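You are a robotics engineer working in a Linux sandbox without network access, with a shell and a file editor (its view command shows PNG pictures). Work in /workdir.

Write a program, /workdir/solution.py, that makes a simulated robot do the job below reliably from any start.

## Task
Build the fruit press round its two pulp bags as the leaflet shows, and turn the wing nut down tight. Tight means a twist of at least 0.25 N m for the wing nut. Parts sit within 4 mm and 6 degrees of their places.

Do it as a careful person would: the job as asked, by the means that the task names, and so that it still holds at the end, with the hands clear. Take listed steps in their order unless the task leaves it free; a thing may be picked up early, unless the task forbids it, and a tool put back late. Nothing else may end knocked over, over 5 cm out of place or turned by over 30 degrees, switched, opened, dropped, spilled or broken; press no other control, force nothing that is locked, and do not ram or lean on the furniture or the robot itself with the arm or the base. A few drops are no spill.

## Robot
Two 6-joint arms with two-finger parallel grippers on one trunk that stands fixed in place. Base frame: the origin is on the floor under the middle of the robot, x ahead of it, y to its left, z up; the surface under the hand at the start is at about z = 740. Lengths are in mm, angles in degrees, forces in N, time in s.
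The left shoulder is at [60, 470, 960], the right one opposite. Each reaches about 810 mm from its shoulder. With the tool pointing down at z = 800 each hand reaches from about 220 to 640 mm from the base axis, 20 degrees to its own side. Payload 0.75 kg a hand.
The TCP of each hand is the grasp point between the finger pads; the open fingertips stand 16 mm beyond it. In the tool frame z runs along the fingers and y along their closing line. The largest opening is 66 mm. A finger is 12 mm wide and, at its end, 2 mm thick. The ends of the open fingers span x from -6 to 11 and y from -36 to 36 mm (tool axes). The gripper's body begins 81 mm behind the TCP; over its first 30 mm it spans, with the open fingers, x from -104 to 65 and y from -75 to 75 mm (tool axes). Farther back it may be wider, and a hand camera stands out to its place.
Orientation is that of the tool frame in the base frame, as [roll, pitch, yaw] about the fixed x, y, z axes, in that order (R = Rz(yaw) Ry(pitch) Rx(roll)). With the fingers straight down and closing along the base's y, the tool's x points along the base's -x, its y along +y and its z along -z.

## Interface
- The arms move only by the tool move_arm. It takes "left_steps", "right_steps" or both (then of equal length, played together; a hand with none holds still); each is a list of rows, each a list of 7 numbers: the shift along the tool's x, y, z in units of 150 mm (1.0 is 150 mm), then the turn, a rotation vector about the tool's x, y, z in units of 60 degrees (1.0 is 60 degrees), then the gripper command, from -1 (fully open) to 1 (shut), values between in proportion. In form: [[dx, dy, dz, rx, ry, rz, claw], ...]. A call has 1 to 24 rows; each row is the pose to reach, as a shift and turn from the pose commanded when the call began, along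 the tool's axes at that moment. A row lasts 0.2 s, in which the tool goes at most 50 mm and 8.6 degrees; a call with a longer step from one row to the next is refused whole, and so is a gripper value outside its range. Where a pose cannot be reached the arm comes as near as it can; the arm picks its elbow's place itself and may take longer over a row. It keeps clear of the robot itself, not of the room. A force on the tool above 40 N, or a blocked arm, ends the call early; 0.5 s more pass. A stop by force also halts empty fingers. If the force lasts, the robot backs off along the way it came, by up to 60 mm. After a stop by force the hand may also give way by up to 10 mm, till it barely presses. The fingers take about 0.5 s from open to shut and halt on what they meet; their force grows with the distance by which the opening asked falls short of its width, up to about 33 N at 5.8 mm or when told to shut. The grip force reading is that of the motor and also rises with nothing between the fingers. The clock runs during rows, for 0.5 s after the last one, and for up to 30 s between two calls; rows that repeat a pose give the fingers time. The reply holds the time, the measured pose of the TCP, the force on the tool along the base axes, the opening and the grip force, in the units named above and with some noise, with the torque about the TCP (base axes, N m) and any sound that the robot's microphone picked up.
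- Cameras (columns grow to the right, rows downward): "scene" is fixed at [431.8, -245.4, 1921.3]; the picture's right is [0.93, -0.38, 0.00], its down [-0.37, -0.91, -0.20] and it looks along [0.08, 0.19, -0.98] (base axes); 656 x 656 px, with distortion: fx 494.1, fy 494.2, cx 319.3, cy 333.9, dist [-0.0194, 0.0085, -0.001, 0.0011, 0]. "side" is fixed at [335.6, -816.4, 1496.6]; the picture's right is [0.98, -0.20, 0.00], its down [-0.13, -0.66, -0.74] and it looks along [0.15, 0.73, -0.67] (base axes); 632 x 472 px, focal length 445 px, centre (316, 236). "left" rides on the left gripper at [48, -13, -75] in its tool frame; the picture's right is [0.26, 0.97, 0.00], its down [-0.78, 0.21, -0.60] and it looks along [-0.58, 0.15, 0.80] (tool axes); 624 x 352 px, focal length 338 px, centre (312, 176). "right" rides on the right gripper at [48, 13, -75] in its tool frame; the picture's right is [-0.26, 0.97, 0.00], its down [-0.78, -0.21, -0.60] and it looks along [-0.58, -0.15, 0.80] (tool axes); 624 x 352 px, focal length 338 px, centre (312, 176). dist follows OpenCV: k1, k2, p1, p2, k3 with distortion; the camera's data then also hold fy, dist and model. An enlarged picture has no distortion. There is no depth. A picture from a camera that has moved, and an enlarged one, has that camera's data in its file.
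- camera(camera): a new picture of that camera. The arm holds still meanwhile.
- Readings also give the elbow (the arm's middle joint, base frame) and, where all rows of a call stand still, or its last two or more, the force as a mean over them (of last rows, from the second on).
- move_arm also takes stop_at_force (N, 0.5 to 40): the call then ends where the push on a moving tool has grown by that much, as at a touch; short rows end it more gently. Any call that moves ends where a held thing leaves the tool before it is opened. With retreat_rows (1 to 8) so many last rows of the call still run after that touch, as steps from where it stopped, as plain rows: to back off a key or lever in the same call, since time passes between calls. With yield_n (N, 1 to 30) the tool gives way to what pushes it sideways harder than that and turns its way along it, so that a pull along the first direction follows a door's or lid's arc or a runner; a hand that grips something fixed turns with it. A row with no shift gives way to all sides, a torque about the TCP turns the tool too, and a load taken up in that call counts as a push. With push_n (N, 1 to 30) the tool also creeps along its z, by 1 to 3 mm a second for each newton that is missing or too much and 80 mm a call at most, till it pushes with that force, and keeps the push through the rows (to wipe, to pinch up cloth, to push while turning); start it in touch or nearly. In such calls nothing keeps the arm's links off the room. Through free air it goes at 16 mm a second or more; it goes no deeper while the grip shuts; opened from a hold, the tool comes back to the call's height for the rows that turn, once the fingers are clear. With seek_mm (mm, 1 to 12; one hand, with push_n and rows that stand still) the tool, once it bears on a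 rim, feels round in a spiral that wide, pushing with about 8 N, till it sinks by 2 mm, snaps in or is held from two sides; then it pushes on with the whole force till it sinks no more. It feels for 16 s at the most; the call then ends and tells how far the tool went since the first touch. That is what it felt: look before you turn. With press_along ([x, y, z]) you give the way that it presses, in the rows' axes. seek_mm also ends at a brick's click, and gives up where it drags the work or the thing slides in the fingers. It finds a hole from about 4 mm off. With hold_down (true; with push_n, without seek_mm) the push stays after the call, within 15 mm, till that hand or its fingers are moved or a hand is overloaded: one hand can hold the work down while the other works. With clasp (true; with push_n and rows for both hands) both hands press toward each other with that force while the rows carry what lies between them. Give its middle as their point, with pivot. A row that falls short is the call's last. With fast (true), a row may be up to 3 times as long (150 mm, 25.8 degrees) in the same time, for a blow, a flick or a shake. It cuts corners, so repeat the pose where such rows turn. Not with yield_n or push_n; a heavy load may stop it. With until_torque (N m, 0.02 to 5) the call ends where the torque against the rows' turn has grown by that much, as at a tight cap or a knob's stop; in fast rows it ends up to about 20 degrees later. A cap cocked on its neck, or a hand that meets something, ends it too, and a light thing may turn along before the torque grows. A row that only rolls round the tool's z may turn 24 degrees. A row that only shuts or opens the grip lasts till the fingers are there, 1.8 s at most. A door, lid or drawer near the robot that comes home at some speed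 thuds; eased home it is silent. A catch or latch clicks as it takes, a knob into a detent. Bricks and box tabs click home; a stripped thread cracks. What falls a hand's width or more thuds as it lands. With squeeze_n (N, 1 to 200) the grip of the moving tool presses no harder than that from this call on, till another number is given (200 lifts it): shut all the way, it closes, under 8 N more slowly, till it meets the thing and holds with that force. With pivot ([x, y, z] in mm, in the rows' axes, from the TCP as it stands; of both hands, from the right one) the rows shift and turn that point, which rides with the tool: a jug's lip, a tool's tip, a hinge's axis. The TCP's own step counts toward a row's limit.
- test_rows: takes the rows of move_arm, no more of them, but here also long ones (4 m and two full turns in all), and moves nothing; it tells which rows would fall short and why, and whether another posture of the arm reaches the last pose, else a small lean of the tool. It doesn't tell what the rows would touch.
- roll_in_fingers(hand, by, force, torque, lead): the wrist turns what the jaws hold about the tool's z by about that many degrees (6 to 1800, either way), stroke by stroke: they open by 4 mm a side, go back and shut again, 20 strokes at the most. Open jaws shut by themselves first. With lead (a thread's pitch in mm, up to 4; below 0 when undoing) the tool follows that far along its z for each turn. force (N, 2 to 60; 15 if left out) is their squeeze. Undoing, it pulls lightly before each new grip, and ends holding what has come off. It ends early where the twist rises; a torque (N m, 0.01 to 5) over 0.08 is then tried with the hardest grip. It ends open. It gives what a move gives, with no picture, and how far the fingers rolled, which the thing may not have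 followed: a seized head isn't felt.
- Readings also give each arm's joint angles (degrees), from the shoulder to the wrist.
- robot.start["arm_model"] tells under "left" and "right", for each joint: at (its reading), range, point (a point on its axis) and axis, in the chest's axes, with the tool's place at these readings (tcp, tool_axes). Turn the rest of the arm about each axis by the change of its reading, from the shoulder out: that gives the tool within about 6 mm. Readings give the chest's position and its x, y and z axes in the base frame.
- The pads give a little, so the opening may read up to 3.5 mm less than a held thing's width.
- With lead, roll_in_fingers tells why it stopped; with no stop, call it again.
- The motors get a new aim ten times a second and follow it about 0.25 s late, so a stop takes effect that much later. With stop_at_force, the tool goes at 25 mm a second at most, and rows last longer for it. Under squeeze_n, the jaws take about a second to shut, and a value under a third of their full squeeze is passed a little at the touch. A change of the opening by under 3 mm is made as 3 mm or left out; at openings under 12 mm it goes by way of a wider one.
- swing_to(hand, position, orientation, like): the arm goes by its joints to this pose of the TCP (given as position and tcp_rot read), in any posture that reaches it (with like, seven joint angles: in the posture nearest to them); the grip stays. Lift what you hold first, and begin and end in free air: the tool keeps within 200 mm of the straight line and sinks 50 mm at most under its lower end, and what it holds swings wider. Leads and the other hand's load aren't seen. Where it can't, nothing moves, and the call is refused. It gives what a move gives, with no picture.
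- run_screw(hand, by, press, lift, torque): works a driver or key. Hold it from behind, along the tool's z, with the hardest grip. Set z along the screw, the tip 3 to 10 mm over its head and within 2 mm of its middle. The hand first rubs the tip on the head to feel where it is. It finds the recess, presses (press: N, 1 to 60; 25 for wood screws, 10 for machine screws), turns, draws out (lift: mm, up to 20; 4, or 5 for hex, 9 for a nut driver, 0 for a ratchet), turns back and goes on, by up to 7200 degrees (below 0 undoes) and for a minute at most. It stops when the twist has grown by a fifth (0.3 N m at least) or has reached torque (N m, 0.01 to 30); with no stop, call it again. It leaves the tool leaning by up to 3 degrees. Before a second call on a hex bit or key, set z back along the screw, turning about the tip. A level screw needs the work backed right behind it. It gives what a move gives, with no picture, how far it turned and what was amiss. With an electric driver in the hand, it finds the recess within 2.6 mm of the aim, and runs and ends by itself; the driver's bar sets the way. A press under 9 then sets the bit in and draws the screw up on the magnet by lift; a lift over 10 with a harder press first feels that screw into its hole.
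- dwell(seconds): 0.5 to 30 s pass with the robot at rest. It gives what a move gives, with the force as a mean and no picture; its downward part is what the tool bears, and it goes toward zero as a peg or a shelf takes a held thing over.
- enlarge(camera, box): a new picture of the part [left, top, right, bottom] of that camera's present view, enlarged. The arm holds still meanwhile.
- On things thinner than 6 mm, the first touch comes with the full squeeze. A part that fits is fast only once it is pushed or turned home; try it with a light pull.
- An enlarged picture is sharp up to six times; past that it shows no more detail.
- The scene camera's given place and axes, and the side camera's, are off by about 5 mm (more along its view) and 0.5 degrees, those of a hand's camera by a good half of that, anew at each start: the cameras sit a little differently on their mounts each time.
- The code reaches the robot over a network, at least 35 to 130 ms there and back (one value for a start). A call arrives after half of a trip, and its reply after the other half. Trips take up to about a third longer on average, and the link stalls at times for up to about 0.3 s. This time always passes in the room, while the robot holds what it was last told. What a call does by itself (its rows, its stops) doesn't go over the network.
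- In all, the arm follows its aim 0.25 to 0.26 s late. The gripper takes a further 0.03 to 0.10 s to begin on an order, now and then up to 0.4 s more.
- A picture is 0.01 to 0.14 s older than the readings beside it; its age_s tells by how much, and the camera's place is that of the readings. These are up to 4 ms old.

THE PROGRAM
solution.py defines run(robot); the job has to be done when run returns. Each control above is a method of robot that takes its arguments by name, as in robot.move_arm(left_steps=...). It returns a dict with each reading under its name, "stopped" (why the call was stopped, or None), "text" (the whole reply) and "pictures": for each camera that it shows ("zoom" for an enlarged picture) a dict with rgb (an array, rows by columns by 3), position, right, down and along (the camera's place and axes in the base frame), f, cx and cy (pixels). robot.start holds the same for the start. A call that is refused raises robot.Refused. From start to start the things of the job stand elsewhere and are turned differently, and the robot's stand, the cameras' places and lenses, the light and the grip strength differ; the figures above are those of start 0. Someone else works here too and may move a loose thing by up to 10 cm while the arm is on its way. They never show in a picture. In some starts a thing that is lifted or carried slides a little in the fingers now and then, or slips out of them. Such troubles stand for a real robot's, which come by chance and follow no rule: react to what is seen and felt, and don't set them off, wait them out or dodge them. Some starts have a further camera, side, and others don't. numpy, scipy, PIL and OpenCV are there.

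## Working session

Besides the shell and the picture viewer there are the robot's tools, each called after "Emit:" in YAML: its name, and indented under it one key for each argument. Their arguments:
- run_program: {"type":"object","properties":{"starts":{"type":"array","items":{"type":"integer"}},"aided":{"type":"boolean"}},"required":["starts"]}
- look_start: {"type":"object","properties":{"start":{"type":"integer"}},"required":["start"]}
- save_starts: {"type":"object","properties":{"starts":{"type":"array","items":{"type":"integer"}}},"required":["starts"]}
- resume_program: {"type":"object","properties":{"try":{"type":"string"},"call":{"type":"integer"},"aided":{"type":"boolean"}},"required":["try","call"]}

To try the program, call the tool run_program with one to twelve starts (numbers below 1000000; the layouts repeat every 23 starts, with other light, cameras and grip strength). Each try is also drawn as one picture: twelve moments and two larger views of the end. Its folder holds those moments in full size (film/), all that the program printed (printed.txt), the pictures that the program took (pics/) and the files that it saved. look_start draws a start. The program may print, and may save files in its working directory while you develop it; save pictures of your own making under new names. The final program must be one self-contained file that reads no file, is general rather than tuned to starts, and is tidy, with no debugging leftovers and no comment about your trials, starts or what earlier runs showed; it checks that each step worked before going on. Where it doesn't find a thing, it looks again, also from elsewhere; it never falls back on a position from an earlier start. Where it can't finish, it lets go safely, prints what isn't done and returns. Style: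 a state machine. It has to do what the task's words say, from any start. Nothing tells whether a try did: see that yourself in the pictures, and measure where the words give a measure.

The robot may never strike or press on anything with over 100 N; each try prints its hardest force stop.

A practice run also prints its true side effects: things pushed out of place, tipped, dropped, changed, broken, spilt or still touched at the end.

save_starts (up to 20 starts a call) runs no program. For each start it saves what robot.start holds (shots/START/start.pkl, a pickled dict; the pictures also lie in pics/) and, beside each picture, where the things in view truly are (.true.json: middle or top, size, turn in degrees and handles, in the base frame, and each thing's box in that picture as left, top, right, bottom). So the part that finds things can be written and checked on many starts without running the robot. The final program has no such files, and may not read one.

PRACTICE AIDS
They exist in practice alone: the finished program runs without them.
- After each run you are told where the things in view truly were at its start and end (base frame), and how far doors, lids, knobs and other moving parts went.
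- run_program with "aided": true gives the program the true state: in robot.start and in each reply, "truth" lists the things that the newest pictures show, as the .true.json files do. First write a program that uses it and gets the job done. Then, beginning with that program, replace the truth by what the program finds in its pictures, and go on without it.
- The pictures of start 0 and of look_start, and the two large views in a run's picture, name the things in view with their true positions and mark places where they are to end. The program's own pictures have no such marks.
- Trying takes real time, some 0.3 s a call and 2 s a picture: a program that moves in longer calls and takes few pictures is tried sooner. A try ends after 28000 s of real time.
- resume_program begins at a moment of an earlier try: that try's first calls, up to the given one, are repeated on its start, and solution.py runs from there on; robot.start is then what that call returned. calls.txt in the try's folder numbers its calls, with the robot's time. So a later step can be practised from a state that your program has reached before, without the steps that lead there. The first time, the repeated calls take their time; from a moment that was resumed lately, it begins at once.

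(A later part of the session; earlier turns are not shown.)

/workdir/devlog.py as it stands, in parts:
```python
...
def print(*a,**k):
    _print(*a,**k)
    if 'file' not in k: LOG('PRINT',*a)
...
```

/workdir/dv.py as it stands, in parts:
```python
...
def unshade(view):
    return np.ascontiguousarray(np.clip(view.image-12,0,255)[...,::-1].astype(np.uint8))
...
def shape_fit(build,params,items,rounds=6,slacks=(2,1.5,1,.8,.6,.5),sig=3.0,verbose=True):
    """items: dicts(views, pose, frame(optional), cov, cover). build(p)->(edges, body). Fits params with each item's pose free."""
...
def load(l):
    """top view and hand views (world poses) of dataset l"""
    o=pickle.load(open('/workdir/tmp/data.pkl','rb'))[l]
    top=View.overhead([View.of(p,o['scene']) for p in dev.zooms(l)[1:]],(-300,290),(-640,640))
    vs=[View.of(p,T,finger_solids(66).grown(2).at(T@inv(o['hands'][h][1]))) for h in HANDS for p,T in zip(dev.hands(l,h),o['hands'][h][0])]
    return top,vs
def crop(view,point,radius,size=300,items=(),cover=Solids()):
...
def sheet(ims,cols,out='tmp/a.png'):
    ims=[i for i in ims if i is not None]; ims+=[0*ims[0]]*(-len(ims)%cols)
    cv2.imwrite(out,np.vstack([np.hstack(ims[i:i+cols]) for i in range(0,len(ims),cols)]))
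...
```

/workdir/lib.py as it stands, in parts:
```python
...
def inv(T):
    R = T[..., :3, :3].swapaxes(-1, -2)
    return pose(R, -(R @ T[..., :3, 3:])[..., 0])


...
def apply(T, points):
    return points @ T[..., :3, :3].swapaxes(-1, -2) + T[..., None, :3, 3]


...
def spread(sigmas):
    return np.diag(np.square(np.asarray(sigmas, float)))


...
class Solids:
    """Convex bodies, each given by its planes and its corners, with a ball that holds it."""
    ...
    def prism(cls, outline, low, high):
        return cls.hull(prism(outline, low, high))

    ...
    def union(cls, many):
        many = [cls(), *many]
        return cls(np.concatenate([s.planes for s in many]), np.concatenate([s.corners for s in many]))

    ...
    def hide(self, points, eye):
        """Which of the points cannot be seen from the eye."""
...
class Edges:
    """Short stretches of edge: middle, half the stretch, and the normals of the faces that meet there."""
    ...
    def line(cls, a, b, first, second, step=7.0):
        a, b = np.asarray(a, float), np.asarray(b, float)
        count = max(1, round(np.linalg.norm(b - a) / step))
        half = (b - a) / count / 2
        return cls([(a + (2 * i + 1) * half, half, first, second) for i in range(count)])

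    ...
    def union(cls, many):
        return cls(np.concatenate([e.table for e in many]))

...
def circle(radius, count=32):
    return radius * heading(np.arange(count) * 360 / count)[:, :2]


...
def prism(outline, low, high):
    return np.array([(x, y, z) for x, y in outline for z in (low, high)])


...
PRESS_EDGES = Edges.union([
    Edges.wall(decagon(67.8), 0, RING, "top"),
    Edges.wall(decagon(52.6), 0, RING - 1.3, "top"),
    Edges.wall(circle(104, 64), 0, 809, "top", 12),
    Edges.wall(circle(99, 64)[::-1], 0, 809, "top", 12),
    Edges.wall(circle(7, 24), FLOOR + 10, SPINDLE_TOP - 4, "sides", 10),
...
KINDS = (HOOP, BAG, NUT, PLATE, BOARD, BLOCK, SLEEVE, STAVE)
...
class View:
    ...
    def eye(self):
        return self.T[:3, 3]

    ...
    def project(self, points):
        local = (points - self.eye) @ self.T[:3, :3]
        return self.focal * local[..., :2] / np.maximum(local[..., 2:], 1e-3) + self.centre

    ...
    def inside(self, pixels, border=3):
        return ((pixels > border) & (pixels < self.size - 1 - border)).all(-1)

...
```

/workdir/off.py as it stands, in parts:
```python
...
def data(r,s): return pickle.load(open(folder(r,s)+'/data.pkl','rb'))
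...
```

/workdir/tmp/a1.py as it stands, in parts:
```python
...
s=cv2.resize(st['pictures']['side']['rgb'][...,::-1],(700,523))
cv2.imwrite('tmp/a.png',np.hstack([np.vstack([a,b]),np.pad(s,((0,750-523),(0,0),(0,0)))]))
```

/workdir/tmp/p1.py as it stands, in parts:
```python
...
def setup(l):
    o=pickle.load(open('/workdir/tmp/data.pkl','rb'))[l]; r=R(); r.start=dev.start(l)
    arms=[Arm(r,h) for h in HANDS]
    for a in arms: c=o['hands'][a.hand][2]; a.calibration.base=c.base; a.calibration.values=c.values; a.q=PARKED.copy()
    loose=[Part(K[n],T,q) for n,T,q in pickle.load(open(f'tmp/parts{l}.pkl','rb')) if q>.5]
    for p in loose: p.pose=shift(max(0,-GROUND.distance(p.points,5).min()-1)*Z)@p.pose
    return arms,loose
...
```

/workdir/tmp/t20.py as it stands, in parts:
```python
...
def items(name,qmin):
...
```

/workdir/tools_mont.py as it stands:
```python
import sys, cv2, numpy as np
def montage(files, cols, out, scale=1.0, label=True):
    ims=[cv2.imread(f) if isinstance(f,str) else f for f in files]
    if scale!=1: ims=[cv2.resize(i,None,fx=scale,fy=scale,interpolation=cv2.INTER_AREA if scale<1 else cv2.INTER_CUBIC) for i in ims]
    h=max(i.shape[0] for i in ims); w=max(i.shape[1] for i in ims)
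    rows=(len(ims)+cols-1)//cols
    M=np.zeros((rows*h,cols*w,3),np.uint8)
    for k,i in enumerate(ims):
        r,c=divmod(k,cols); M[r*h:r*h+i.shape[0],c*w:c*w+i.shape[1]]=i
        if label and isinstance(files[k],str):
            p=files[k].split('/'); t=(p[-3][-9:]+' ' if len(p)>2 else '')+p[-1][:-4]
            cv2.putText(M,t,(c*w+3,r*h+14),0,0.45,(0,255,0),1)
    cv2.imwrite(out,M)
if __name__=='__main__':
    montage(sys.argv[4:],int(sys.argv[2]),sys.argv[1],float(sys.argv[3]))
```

```bash
cd /workdir; W=200 ./lg 17 11 | head -24; python - <<'E'
import cv2,numpy as np,glob
from tools_mont import montage
fs=sorted(glob.glob('runs/017_start11/pics/*.png')); print([f.split('/')[-1] for f in fs])
ims=[]
for l in (1,4,7,9,10,16,19,5):
    im=cv2.imread(f'tmp/top{l}.png'); print(im.shape)
    im=im[:,im.shape[1]//2-40:].copy(); cv2.putText(im,str(l),(5,30),0,1,(255,255,255),2); ims.append(cv2.resize(im,None,fx=.66,fy=.66,interpolation=cv2.INTER_AREA))
cv2.imwrite('tmp/a.png',np.vstack([np.hstack(ims[:4]),np.hstack(ims[4:])]))
E
```

```text
136s c123 cam 1 q0.78 n88 [0.3 -0 0.2] [-0.01,-0.04,0.05]
136s c124 cam 2 none
136s c125 cam 3 q0.89 n233 [0.3 0 -0.2] [0.0,-0.01,-0.06]
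136s c125 fit1 look nut q0.81 views [1,2,3] d [-0 0.2 0.1 -0.2 0.1 0.2] at [-0 0.2 987.1]
136s c125 NUT [-0 0.2 987.1] yaw 0.2 tilt 0.3
138s c126 jaws r 0 -> 0.0 force 25.3
138s c126 crank [0.6 0.3 -0.8] [[45 39.7 50.2 -12 52.2 -160.7]
 [45 39.7 50.2 168 -51.3 19.3]]
139s c127 glide r 30mm miss [-1 -0.5 -0.6] F [1 1 -4] open 0.0
140s c128 swing r [62 23 59 -46 69 70] err [-0 -0.2 0.1 0.1 -0.1 -0 ]
144s c129 swing r [49 44 38 -14 62 -158] err [-0.1 -0.2 0.5 -0 -0.3 0.2]
145s c130 glide r 1mm miss [0 0.1 -0.1] F [-0 -0 2] open 0.0
146s c131 glide r 28mm miss [-0.2 0.1 2 ] F [10 14 2] open 0.0
150s c132 glide r* 63mm miss [2.2 -3.3 -2.1] F [-5 -7 -1] open 0.0
150s c132 tip 34.6 -163.8 190.19671465573552 996.0 right_elbow: [181.0,-324.0,1200.0]
right joints allow a turn about the tool's z of: [320.0,-20.0]
chest position: [-0.1,-0.0,960.1]
chest axes: [[1.0,0.0,0.0],[0.0,1.0,0.0],[0.0,0.0,1.0]]
150s c133 cam 4 q0.76 n86 [0.3 0 0.1] [-0.01,0.0,0.05]
150s c134 cam 5 q0.79 n121 [0 0.5 -0.1] [0.05,-0.06,-0.02]
150s c135 cam 6 q0.89 n169 [0.2 -0.1 -0.6] [-0.01,-0.01,-0.04]
150s c135 fit2 look nut q0.82 views [4,5,6] d [0.1 -0.1 1.2 -0.2 0.1 -4 ] at [0 0.1 986.3]
150s c135 NUT [0 0.1 986.3] yaw 174.2 tilt 0.2
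157s c137 glide r* 40mm miss [-22.9 28.1 10.8] F [1 8 9] open 0.0
['145_left.png', '146_right.png', '147_zoom.png', '156_left.png', '157_right.png', '158_zoom.png', '162_left.png', '163_right.png', '164_zoom.png', '167_left.png', '168_right.png', '169_zoom.png', '173_left.png', '174_right.png', '175_zoom.png', '178_left.png', '179_right.png', '180_zoom.png']
(600, 1220, 3)
(600, 1220, 3)
(600, 1220, 3)
(600, 1220, 3)
(600, 1220, 3)
(600, 1220, 3)
(600, 1220, 3)
(600, 1220, 3)
```

View /workdir/tmp/a.png

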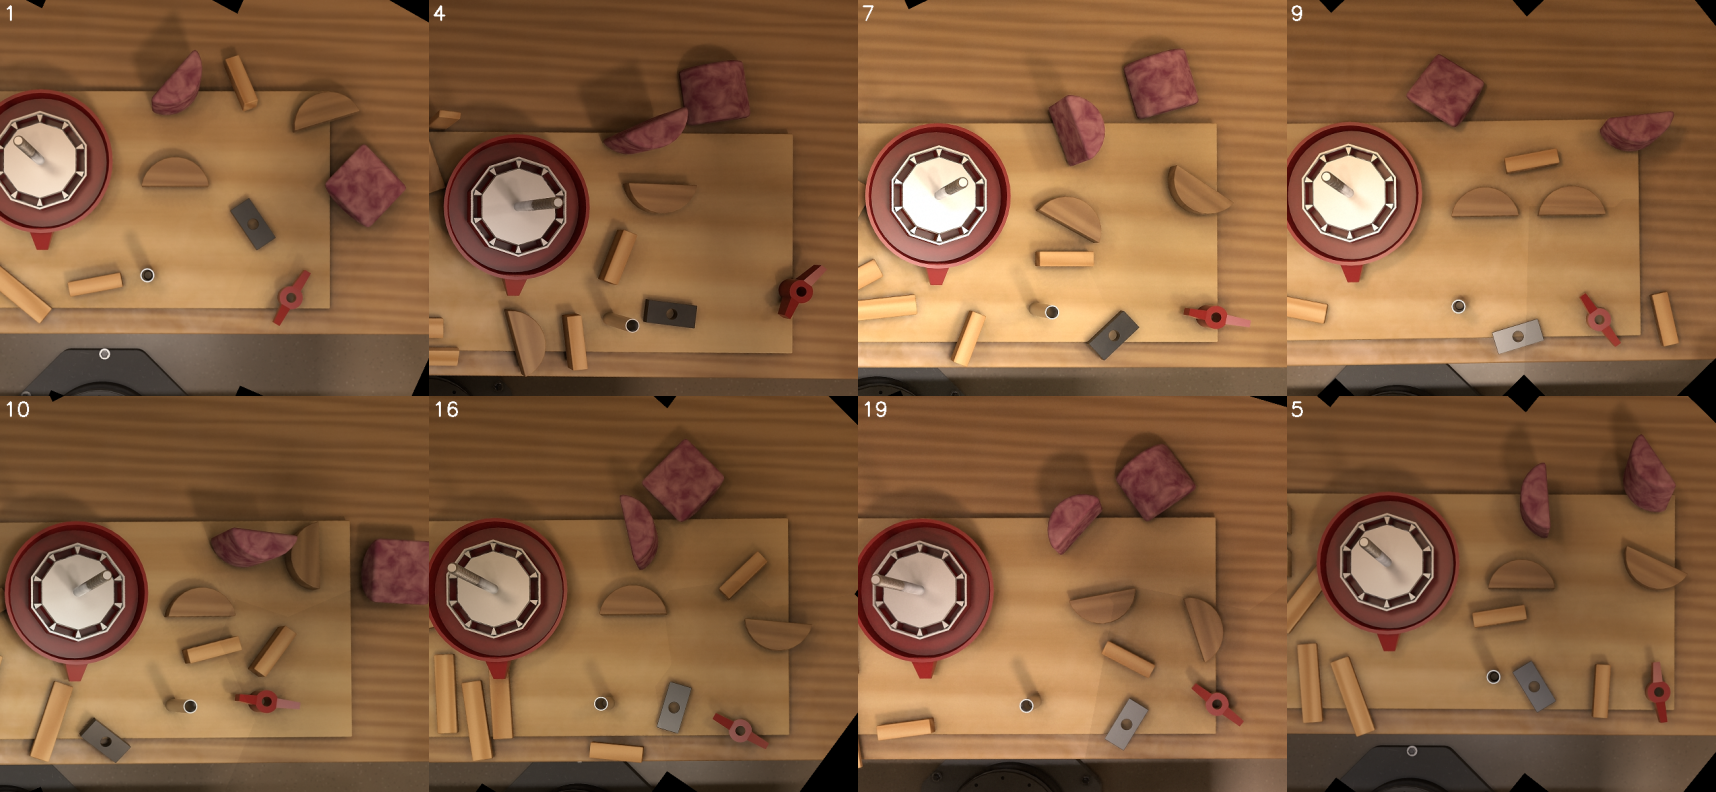

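```bash
cd /workdir; cat > tmp/q1.py <<'E'
from dv import *
o=pickle.load(open('tmp/data.pkl','rb')); K={k.name:k for k in KINDS}
for l in range(23):
    base=o[l]['hands']['right'][2].base; sh=apply(base,np.array([[60,-470,960.]]))[0]
    s=f'{l} press{inv(base)[:2,3].round()}'
    for n,T,q in pickle.load(open(f'tmp/parts{l}.pkl','rb')):
        if n=='bag':
            d=T[:3,3]-sh; az=np.degrees(np.arctan2(d[1],d[0])); up=T[2,:3]
            ax=T[:3,2] if abs(up[2])<.7 else T[:3,1]
            s+=f' | {T[:3,3].round()} up{up.round(2)} q{q:.2f} D{np.hypot(*d[:2]):.0f} rel{(np.degrees(np.arctan2(ax[1],ax[0]))-az+90)%180-90:.0f}'
    print(s.replace('. ',' ').replace('  ',' '))
E
./py tmp/q1.py; for s in 0 3 5 8; do ./lg 15 $s | grep -E 'inspect|look_in|measure_load| take ' | cut -c1-150; done | head -70; cat tmp/p1.py tmp/t18.py
```

```text
0 press[521 -19.] | [ 71 -408 795.] up[0  0.01 1 ] q0.63 D533 rel73 | [ 106 -192 796.] up[0 0 1.] q0.70 D623 rel30
1 press[567 25.] | [ 107 -206 797.] up[-0.01 0.01 1 ] q0.69 D679 rel-66 | [ -30 -477 759.] up[-0.98 -0.15 -0.1 ] q0.53 D478 rel-46
2 press[507 -30.] | [-186 -262 795.] up[ 0.01 -0.01 1 ] q0.63 D316 rel-54
3 press[534 86.] | [ 35 -367 796.] up[0.01 0.01 1 ] q0.61 D550 rel70 | [ 127 -198 796.] up[ 0.06 -0.25 0.97] q0.70 D704 rel-43
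4 press[502 -27.] | [ 104 -194 796.] up[-0.01 0  1 ] q0.69 D596 rel89 | [ 174 -315 763.] up[ 1  -0.01 -0.05] q0.62 D623 rel-4
5 press[560 -67.] | [ 92 -211 796.] up[ 0.01 -0.01 1 ] q0.66 D623 rel-13 | [ 129 -373 794.] up[0.11 0.2 0.97] q0.66 D630 rel27
6 press[520 -12.] | [ 86 -358 797.] up[-0  -0.01 1 ] q0.67 D555 rel38 | [ 76 -195 795.] up[-0  0.01 1 ] q0.67 D596 rel64
7 press[515 -23.] | [ 173 -350 762.] up[ 1  -0  -0.05] q0.61 D636 rel8 | [ 99 -209 795.] up[0  0.01 1 ] q0.68 D603 rel-3
8 press[522 95.] | [ 87 -214 796.] up[ 0  -0.01 1 ] q0.75 D651 rel12 | [ 132 -315 796.] up[ 0.06 -0.19 0.98] q0.68 D644 rel-36
9 press[525 -13.] | [ 84 -420 797.] up[ 0 -0 1.] q0.67 D565 rel-86
10 press[521 -16.] | [ 62 -260 797.] up[-0.01 0  1 ] q0.68 D567 rel64 | [ 31 -493 761.] up[-1  0.04 -0.08] q0.60 D511 rel-88
11 press[520 -24.] | [ 68 -332 796.] up[0 0 1.] q0.62 D540 rel81 | [ 33 -185 796.] up[0.01 0.01 1 ] q0.68 D558 rel-86
12 press[516 -16.] | [ 85 -331 796.] up[-0  -0.01 1 ] q0.70 D560 rel-4 | [-111 -288 796.] up[-0 0 1.] q0.67 D387 rel-20
13 press[573 68.] | [ -71 -307 796.] up[-0  -0.01 1 ] q0.68 D499 rel-10 | [ 87 -217 796.] up[ 0.01 -0.01 1 ] q0.68 D681 rel-57
14 press[508 83.] | [ 112 -371 796.] up[ 0.01 -0  1 ] q0.60 D589 rel-35 | [ 108 -245 797.] up[-0.01 0.01 1 ] q0.71 D636 rel-63
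15 press[522 -12.] | [ -75 -238 795.] up[-0.01 -0.01 1 ] q0.71 D446 rel73 | [ 115 -361 794.] up[0  0.01 1 ] q0.68 D585 rel59
16 press[518 -26.] | [ 86 -213 795.] up[-0  -0.01 1 ] q0.65 D595 rel-9 | [ 165 -271 760.] up[-1  0.05 0.08] q0.55 D652 rel31
17 press[527 -12.] | [ 100 -323 796.] up[0 0 1.] q0.67 D582 rel-18
18 press[537 -6.] | [ 76 -196 795.] up[-0  -0.01 1 ] q0.68 D614 rel64
19 press[523 -20.] | [ 168 -341 769.] up[0.99 0.08 0.06] q0.63 D640 rel26 | [ 103 -213 796.] up[-0 0 1.] q0.61 D614 rel-64
20 press[561 25.] | [ 105 -180 797.] up[-0 -0 1.] q0.74 D682 rel25 | [ 72 -355 797.] up[-0.01 0  1 ] q0.72 D590 rel-74
21 press[517 74.] | [ 107 -205 796.] up[ 0  -0.01 1 ] q0.71 D658 rel86 | [ 109 -348 796.] up[-0  0.01 1 ] q0.61 D599 rel86
22 press[513 69.] | [ 76 -196 796.] up[0 0 1.] q0.69 D634 rel58 | [ 102 -401 798.] up[-0.01 -0.01 1 ] q0.59 D579 rel62
56s c58 PICK sleeve take sleeve[-165 -155 792] right w19 pad[0 0 30] dir[-0.82,0.47,-0.34] q[23 54 76 51 103 -141] way[0 0 70] score 8.6 skew 0
74s c62 fit1 take sleeve q0.00 views [24] d [0 0 -0 0 0 0] at [-164.9 -155.4 792.4]
76s c64 fit2 take sleeve q0.84 views [24,25] d [2.6 -0.6 0.8 1 1.7 -0 ] at [-162.3 -156 793.2]
90s c76 fit5 measure_load sleeve q0.50 views [27,28] d [0.2 -0.4 1.2 0.4 -2.6 -0.4] at [-53.5 42.7 1054.2]
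92s c79 fit6 measure_load sleeve q0.52 views [29,30] d [0.1 0.2 1.3 0.9 1.9 -1.2] at [0.2 -0.8 1030 ]
98s c86 fit7 measure_load sleeve q0.51 views [31,32] d [-1.3 -0.1 1.9 0.4 -0.8 -0.6] at [3.2 4.5 1030.8]
108s c96 fit8 measure_load sleeve q0.48 views [33,34] d [-1.3 -0.7 1.3 -1 -2.1 1.4] at [0.9 3.5 1030 ]
127s c111 fit9 inspect sleeve q0.35 views [35,36,37] d [1.7 0.5 3.4 -2.2 -0.4 0.8] at [1.7 0.5 862.4]
127s c111 PICK stave take stave[-243 -200 787] right w30 pad[3 -0 43] dir[0.08,-0.5,-0.86] q[57 23 110 160 -71 -40] way[-12 52 45] score 8.5 skew 0
138s c117 fit10 take stave q0.25 views [38] d [-1.7 2.9 -2.2 0.5 -0 -0.1] at [-245.1 -196.6 785.1]
139s c119 fit11 take stave q0.22 views [38,39] d [0.9 -1.5 1.4 -0.4 -2.2 -1.6] at [-242.5 -201 788.7]
198s c178 PICK stave take stave[-210 55 813] left w10 pad[0 -0 52] dir[-0.75,-0.15,-0.64] q[46 55 51 41 102 -133] way[0 0 70] score 10.9 skew 0
215s c183 fit12 take stave q0.00 views [62] d [0 0 0 0 0 0] at [-210.3 54.9 813.2]
217s c185 fit13 take stave q0.74 views [62,63] d [1.6 0.7 1.1 -0.5 0.8 -1.5] at [-208.7 55.6 814.3]
232s c198 fit16 measure_load stave q0.71 views [65,66,67] d [-1.9 0.1 3.5 -0.9 0.5 -0.1] at [59.3 15.4 958.2]
235s c202 fit17 measure_load stave q0.68 views [68,69,70] d [0.4 0.5 0 -0.1 -0.1 -0.3] at [58.2 18.1 890.4]
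246s c214 fit18 inspect stave q0.71 views [71,72,73] d [-0.7 0.2 -2.1 0.9 -0.6 2 ] at [55.9 18.7 852.9]
246s c214 PICK stave take stave[-80 353 767] left w30 pad[0 0 -52] dir[-0.45,0.22,-0.87] q[21 40 93 -3 75 -10] way[11 -6 69] score 6.9 skew 0
252s c218 fit19 take stave q0.71 views [74] d [-0.4 -0 1.8 -0.8 0.4 -0 ] at [-80.7 352.5 768.7]
254s c220 fit20 take stave q0.75 views [74,75] d [0.4 -0.3 1.4 0.6 1.6 0.4] at [-80.3 352.2 770.1]
258s c224 HAND_OVER stave pass take stave[-191 19 920] right w10 pad[0 0 52] dir[-0.61,0.37,-0.7] q[44 37 68 44 90 4] way[23 -39 53] score 4.9 skew 0
268s c231 fit23 take stave q0.63 views [77] d [1.1 -2.7 2.2 0.5 0.2 0.4] at [-191 16.3 921.6]
269s c233 fit24 take stave q0.66 views [77,78] d [1.7 -2.2 4 0 -0.4 -0.1] at [-189.3 14.2 925.6]
285s c248 fit27 measure_load stave q0.74 views [80,81,82] d [-0.8 -0.7 3.2 1 0.1 0.2] at [16.7 -68.6 905.8]
287s c252 fit28 measure_load stave q0.85 views [83,84,85] d [-0.2 0.3 0.6 0.5 -0.3 0 ] at [56.7 -17 886.6]
295s c260 fit29 inspect stave q0.68 views [86,87,88] d [-1 -1.1 -2.1 -1.2 -0.3 -1.8] at [55.6 -19.5 852.9]
295s c260 PICK stave take stave[-187 -76 757] right w30 pad[3 0 -51] dir[-0.01,0.35,-0.94] q[50 37 97 26 33 128] way[4 -2 70] score 5.2 skew 0
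307s c267 fit30 take stave q0.78 views [89] d [0.5 0 2.3 -0.2 0.1 0.1] at [-186.3 -75.9 759.6]
309s c269 fit31 take stave q0.78 views [89,90] d [0.3 0.1 0.5 0.1 0.1 -0 ] at [-186 -75.8 760.1]
314s c273 HAND_OVER stave pass take stave[-191 -51 920] left w10 pad[0 0 -52] dir[0.2,-0.98,-0.03] q[50 34 114 146 60 -71] way[-14 69 2] score 4.6 ske
322s c279 fit34 take stave q0.65 views [92] d [-0.5 0.1 -2.2 -2 -3.3 0.6] at [-190.6 -50.1 918.6]
323s c281 fit35 take stave q0.74 views [92,93] d [0.6 -0.4 -0.7 0.5 -1 0.4] at [-189.9 -50.5 917.9]
346s c300 fit38 measure_load stave q0.69 views [95,96,97] d [3.2 -1.2 0.3 -0.5 5.6 -2.3] at [48.4 113.1 907.2]
349s c304 fit39 measure_load stave q0.77 views [98,99,100] d [-0.2 -0.1 -0.1 -0 -0.2 -0.1] at [34.4 47.9 891.7]
358s c314 fit40 inspect stave q0.73 views [101,102,103] d [-0.7 -1.8 -1.6 0.1 -0 -0.7] at [34.3 46.5 853.4]
58s c58 PICK sleeve take sleeve[-165 -155 793] left w19 pad[0 0 30] dir[0.23,-0.91,-0.34] q[56 44 98 -37 -35 21] way[-17 68 1] score 8.7 skew 0
79s c64 fit1 take sleeve q0.73 views [24] d [-0.5 1.9 1.6 -5.9 -1.9 0.4] at [-165.8 -153.2 794.4]
80s c66 fit2 take sleeve q0.67 views [24,25] d [-0.1 0.2 -0.1 -1.7 -0.4 0.3] at [-165.9 -152.9 794.3]
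94s c78 fit5 measure_load sleeve q0.55 views [27,28,29] d [-4.7 0.3 7.2 -0.9 -3 0.9] at [0.5 -9.2 1101.5]
96s c82 fit6 measure_load sleeve q0.51 views [30,31,32] d [0.4 -0.2 0.1 0.1 0.9 -0.4] at [-1.7 -0.1 1029.5]
113s c95 fit7 inspect sleeve q0.24 views [33,34,35] d [1.5 -0.6 5.6 -1.8 0.9 -0.3] at [1.5 -0.6 864.6]
113s c95 PICK stave take stave[3 384 813] left w10 pad[0 0 -0] dir[0.62,0.46,-0.64] q[18 27 120 -95 39 133] way[-53 -39 25] score 11.9 skew 0
121s c99 fit8 take stave q0.78 views [36] d [-5.2 -3 -0.4 0.1 -0.3 -1.2] at [-2.3 381.1 812.6]
122s c101 fit9 take stave q0.77 views [36,37] d [-8.4 -7.1 -1.3 0.3 -0.5 1.8] at [-10.7 374 811.3]
55s c58 PICK stave take stave[-196 61 758] right w30 pad[0 0 25] dir[0.0,-0.0,-1.0] q[56 48 70 5 60 -146] way[22 8 66] score 10.1 skew 0
74s c63 fit1 take stave q0.79 views [24] d [2 1.4 0.7 0.3 1.5 -0.2] at [-194.4 62.3 758.5]
76s c65 fit2 take stave q0.81 views [24,25] d [0.5 0.4 0 -0.2 1.1 0.1] at [-193.9 62.7 758.5]
59s c60 PICK stave take stave[9 513 755] left w10 pad[0 0 52] dir[0.05,0.18,-0.98] q[-4 38 93 -16 46 95] way[-3 -35 61] score 11.7 skew 0
79s c64 fit1 take stave q0.80 views [24] d [-2.1 0.5 0.2 0.2 1.5 -0.4] at [7.1 513.8 754.8]
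80s c66 fit2 take stave q0.82 views [24,25] d [-0.1 -0.1 0.5 0.4 0.2 0.1] at [7 513.7 755.4]
96s c80 fit5 measure_load stave q0.75 views [27,28,29] d [1.3 -1.5 -0.5 0.4 -2.7 -1.1] at [55.6 21 957.9]
99s c84 fit6 measure_load stave q0.71 views [30,31,32] d [-0.5 0.2 0.2 0.5 0.1 -0.1] at [56.1 17.9 888.3]
110s c95 fit7 inspect stave q0.73 views [33,34,35] d [-1.3 -0.7 -2 0.2 -0.3 1.5] at [55.4 17.7 853 ]
110s c95 PICK stave take stave[-29 436 757] left w30 pad[0 -0 25] dir[0.36,-0.51,-0.78] q[-20 36 110 61 42 64] way[-10 22 66] score 6.5 skew 0
117s c100 fit8 take stave q0.80 views [36] d [-0.7 -0.3 1.3 0.5 0.7 -0.6] at [-29.7 435.8 758 ]
119s c102 fit9 take stave q0.82 views [36,37] d [-0.5 0.8 -0.1 -1.7 -1.7 0.5] at [-30.3 436.6 758 ]
124s c106 HAND_OVER stave pass take stave[-140 -93 920] right w10 pad[0 0 52] dir[-0.65,0.76,-0.03] q[29 49 77 85 98 -33] way[46 -53 2] score 4.4 skew
138s c115 fit12 take stave q0.82 views [39] d [-0.1 -1.9 -2 0.8 0.2 -1.2] at [-141 -94.6 918 ]
140s c117 fit13 take stave q0.81 views [39,40] d [-1 0.8 -0.3 -0.1 0 0.8] at [-141.9 -93.8 917.7]
161s c134 fit16 measure_load stave q0.75 views [42,43,44] d [-0.3 -0.5 0 0.7 -0 -0.4] at [1.1 -58.3 904.4]
163s c138 fit17 measure_load stave q0.69 views [45,46,47] d [-0.8 0.3 0.8 0.1 0.1 -0.4] at [57.5 -17.4 892.7]
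174s c149 fit18 inspect stave q0.78 views [48,49,50] d [-1.1 0.4 -1.5 0 -0.2 1.7] at [55.6 -18 853.5]
174s c149 PICK stave take stave[-113 350 813] left w10 pad[0 0 52] dir[0.23,0.45,-0.87] q[24 9 123 140 -54 -70] way[0 0 70] score 1.8 skew 0
186s c156 fit19 take stave q0.00 views [51] d [0 -0 0 0 0 0] at [-113 349.8 812.6]
187s c158 fit20 take stave q0.68 views [51,52] d [-0.5 -0.3 1.8 1.1 -0.5 -0.5] at [-113.5 349.5 814.4]
from dv import *
import sys
K={k.name:k for k in KINDS}
class R: pass
def setup(l):
    o=pickle.load(open('/workdir/tmp/data.pkl','rb'))[l]; r=R(); r.start=dev.start(l)
    arms=[Arm(r,h) for h in HANDS]
    for a in arms: c=o['hands'][a.hand][2]; a.calibration.base=c.base; a.calibration.values=c.values; a.q=PARKED.copy()
    loose=[Part(K[n],T,q) for n,T,q in pickle.load(open(f'tmp/parts{l}.pkl','rb')) if q>.5]
    for p in loose: p.pose=shift(max(0,-GROUND.distance(p.points,5).min()-1)*Z)@p.pose
    return arms,loose
def one(l):
    arms,loose=setup(l); built=[]; out=f'{l}:'; t=time.process_time()
    for job in LEAFLET:
        parts=[p for p in loose if p.kind is job.kind]
        sur=lambda but:STANDS+bodies(p for p in loose+built if p is not but)
        V={a:job.values(a,sur(None)) for a in arms}; tk=None
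        for tag,st,su in (('',SQUARE,sur),('~',ASKEW,sur),('!',ASKEW[:1],lambda but:sur(but).grown(-3))):
            if parts and not tk: tk=plan_picking(arms,parts,job,V,su,st); tg=tag
        if tk: loose.remove(tk.part); out+=f' {job.kind.name[:2]}{tk.arm.hand[0].upper()}{tg}{">"*tk.passed}{tk.score:.0f}'
        else: out+=f' {job.kind.name[:2]}'+('-FAIL' if parts else '?')+(''.join(a.hand[0] for a in arms if np.isfinite(job.values(a,sur(None))).any()) if parts else '')
        if not tk and parts and job.kind is STAVE and len(parts)<3: out+=str([(p.middle.round().tolist(),round(p.quality,2)) for p in parts]).replace('np.float64','')
        built.append(Part(job.kind,job.goal))
    return out+f' {time.process_time()-t:.0f}s'
if __name__=='__main__':
    for k in KINDS: t=time.process_time(); print(k.name,Grasps.of(k).poses.shape[:2],round(time.process_time()-t,2),end='; ')
    print()
    from multiprocessing import Pool
    for o in Pool(2).imap(one,list(map(int,sys.argv[1:])) or range(23)): print(o)
from dv import *
import sys
def one(l):
    top,vs=load(l); tp=true_parts(l); t=time.process_time()
    F=Finder(top,vs,[]); [F.find(k,k.count) for k in KINDS]; parts=F.parts; out=f'{l} {time.process_time()-t:.0f}s '
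    for k in KINDS:
        ps=[p for p in parts if p.kind is k]; ts=[t_ for t_ in tp if k.name in t_['name']]
        out+=' '+k.name[:2]
        for p in ps:
            d=min([np.linalg.norm(t_['at']-p.middle) for t_ in ts]+[99])
            if k is not STAVE or d>3.5 or p.quality<.55: out+=f' {p.quality*100:.0f}'+(f'(d{d:.0f})' if d>3.5 and (len(ts)==k.count or d<20) else '')
        for t_ in ts:
            if min([np.linalg.norm(t_['at']-p.middle) for p in ps]+[99])>8: out+=f" MISS{t_['at'].round().astype(int).tolist()}t{t_['tilt']}".replace(', ',',')
        if len(ps)<k.count: out+=f' n={len(ps)}'
    cv2.imwrite(f'tmp/f{l}.png',cv2.rotate(draw(top,[(p.kind.edges.at(p.pose),(0,255,0),p.solids.grown(-1)) for p in parts],1),cv2.ROTATE_90_COUNTERCLOCKWISE))
    pickle.dump([(p.kind.name,p.pose,p.quality) for p in parts],open(f'tmp/parts{l}.pkl','wb'))
    return out
from multiprocessing import Pool
for o in Pool(2).imap(one,list(map(int,sys.argv[1:])) or range(23)): print(o)
```

```bash
cd /workdir; sed -n 40,200p dv.py | grep -n "^def \|^[A-Z]" ; sed -n '/^def load/,$p' dv.py; cat > tmp/q2.py <<'E'
from dv import *
C={1:(-30,-477),4:(174,-315),7:(173,-350),9:(150,-160),10:(31,-493),16:(165,-271),19:(168,-341)}
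rows=[]
for l,c in C.items():
    top,vs=load(l); p=np.array([*c,760.]); vs=[v for v in vs if v.inside(v.project(p),10) and not v.cover.hide(p[None],v.eye)[0]]
    vs=sorted(vs,key=lambda v:np.linalg.norm(v.eye-p))[:2]; ims=[]
    for v in ([top]+vs+[top,top])[:3]:
        d=np.linalg.norm(v.eye-p); k=250/(170*v.focal/d); u=v.project(p); M=np.array([[k,0,125-k*u[0]],[0,k,125-k*u[1]]])
        im=cv2.warpAffine((255*(unshade(v)/255)**.65).astype(np.uint8),M,(250,250),flags=cv2.INTER_CUBIC); cv2.putText(im,str(l),(3,20),0,.7,(255,255,255),2); ims.append(im)
    rows.append(np.vstack(ims))
cv2.imwrite('tmp/a.png',np.hstack(rows))
E
./py tmp/q2.py
```

```text
29:def load(l):
35:def crop(view,point,radius,size=300,items=(),cover=Solids()):
44:def sheet(ims,cols,out='tmp/a.png'):
47:def true_parts(l):
def load(l):
    """top view and hand views (world poses) of dataset l"""
    o=pickle.load(open('/workdir/tmp/data.pkl','rb'))[l]
    top=View.overhead([View.of(p,o['scene']) for p in dev.zooms(l)[1:]],(-300,290),(-640,640))
    vs=[View.of(p,T,finger_solids(66).grown(2).at(T@inv(o['hands'][h][1]))) for h in HANDS for p,T in zip(dev.hands(l,h),o['hands'][h][0])]
    return top,vs
def crop(view,point,radius,size=300,items=(),cover=Solids()):
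    d=np.linalg.norm(point-view.eye); c=view.project(np.asarray(point,float)); k=size/(2*radius*view.focal/d)
    if not view.inside(c,5): return None
    M=np.array([[k,0,size/2-k*c[0]],[0,k,size/2-k*c[1]]]); im=cv2.warpAffine((255*(unshade(view)/255)**.75).astype(np.uint8),M,(size,size),flags=cv2.INTER_CUBIC)
    for it in items:
        e,col=it[:2]; e=e[view.shown(e,it[2] if len(it)>2 else cover)]
        for a,b in zip(view.project(e.points-.5*e.halves),view.project(e.points+.5*e.halves)):
            cv2.line(im,tuple(((M@[*a,1])*16).astype(int).tolist()),tuple(((M@[*b,1])*16).astype(int).tolist()),col,1,cv2.LINE_AA,4)
    return im
def sheet(ims,cols,out='tmp/a.png'):
    ims=[i for i in ims if i is not None]; ims+=[0*ims[0]]*(-len(ims)%cols)
    cv2.imwrite(out,np.vstack([np.hstack(ims[i:i+cols]) for i in range(0,len(ims),cols)]))
def true_parts(l):
    T=dev.truth(l); s=[t for t in T if 'sleeve' in t['name']][0]; c=np.array(s['centre'])*[1,1,0]+[165,155,0]
    return [dict(t,at=np.array(t['centre'])-c) for t in T]
```

View /workdir/tmp/a.png

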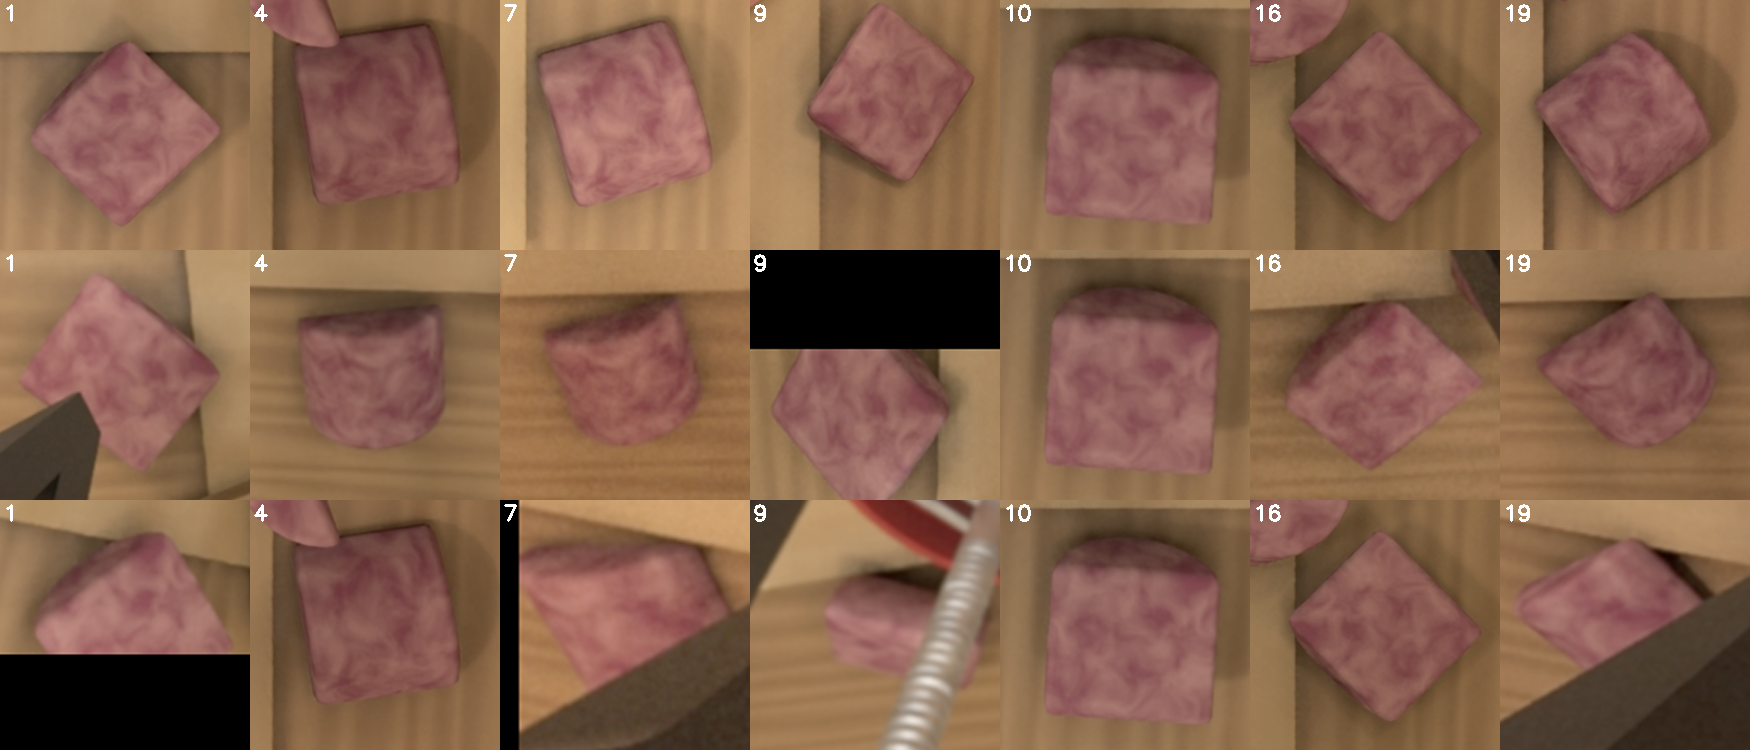

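```bash
cd /workdir; cp -r src tmp/src_v2; cat > tmp/q3.py <<'E'
from dv import *
ims=[]
for l in (0,3):
    top,vs=load(l); p=np.array([-110,0,800.])
    sp=Edges.union([Edges.line((-104,s*14,803),(-128,s*9,803),Z,s*Y) for s in(1,-1)]+[Edges.line((-128,9,803),(-128,-9,803),Z,-X)])
    ims+=[crop(v,p,40,300,[(sp,(0,255,0)),(PRESS_EDGES,(255,128,0))]) for v in [top]+vs][:9]
sheet([i for i in ims if i is not None][:12],6)
E
./py tmp/q3.py
```

```text
(no output)
```

View /workdir/tmp/a.png

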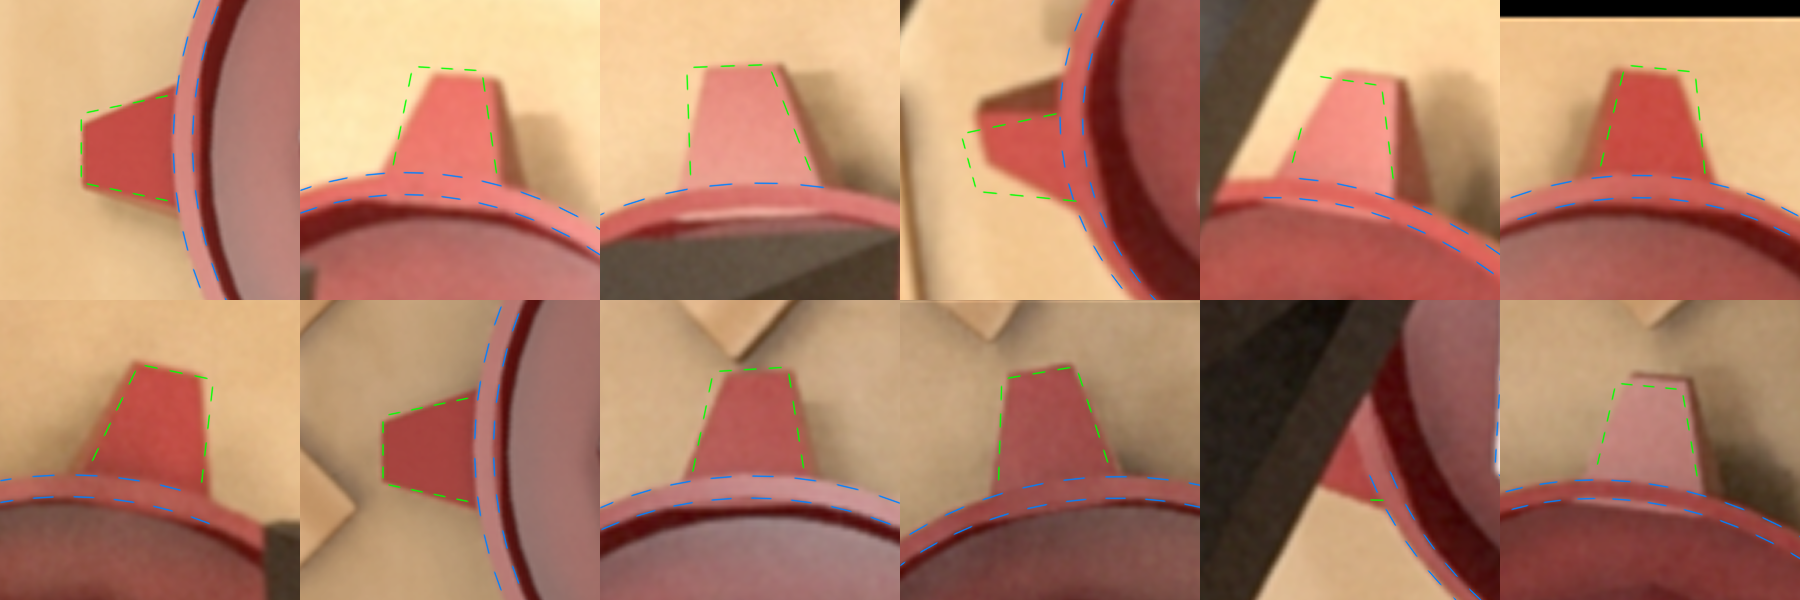

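```bash
cd /workdir; cat > tmp/q3.py <<'E'
from dv import *
def build(p):
    a,b=np.array([-104,p['wr'],p['zr']]),np.array([p['x'],p['wt'],p['zt']]); m=[1,-1,1]
    return Edges.union([Edges.line(a,b,Z,Y,6.4),Edges.line(a*m,b*m,Z,-Y,6.4),Edges.line(b,b*m,Z,-X,5.4)]),Solids()
items=[]
for l in (0,3,5,8,11):
    top,vs=load(l); items.append(dict(views=[top]+vs,pose=np.eye(4),frame=np.eye(4),cov=spread([.05]*6),cover=Solids.prism(circle(103,14),780,809)))
print(shape_fit(build,dict(wr=16,zr=801,x=-129,wt=8,zt=797),items,verbose=False))
E
./py tmp/q3.py 2>&1 | tail -3 | cut -c1-300
```

```text
{'wr': np.float64(15.961520404834374), 'zr': np.float64(805.8992585097365), 'x': np.float64(-128.79756807754586), 'wt': np.float64(8.13656649305975), 'zt': np.float64(793.8227205116731)}
```

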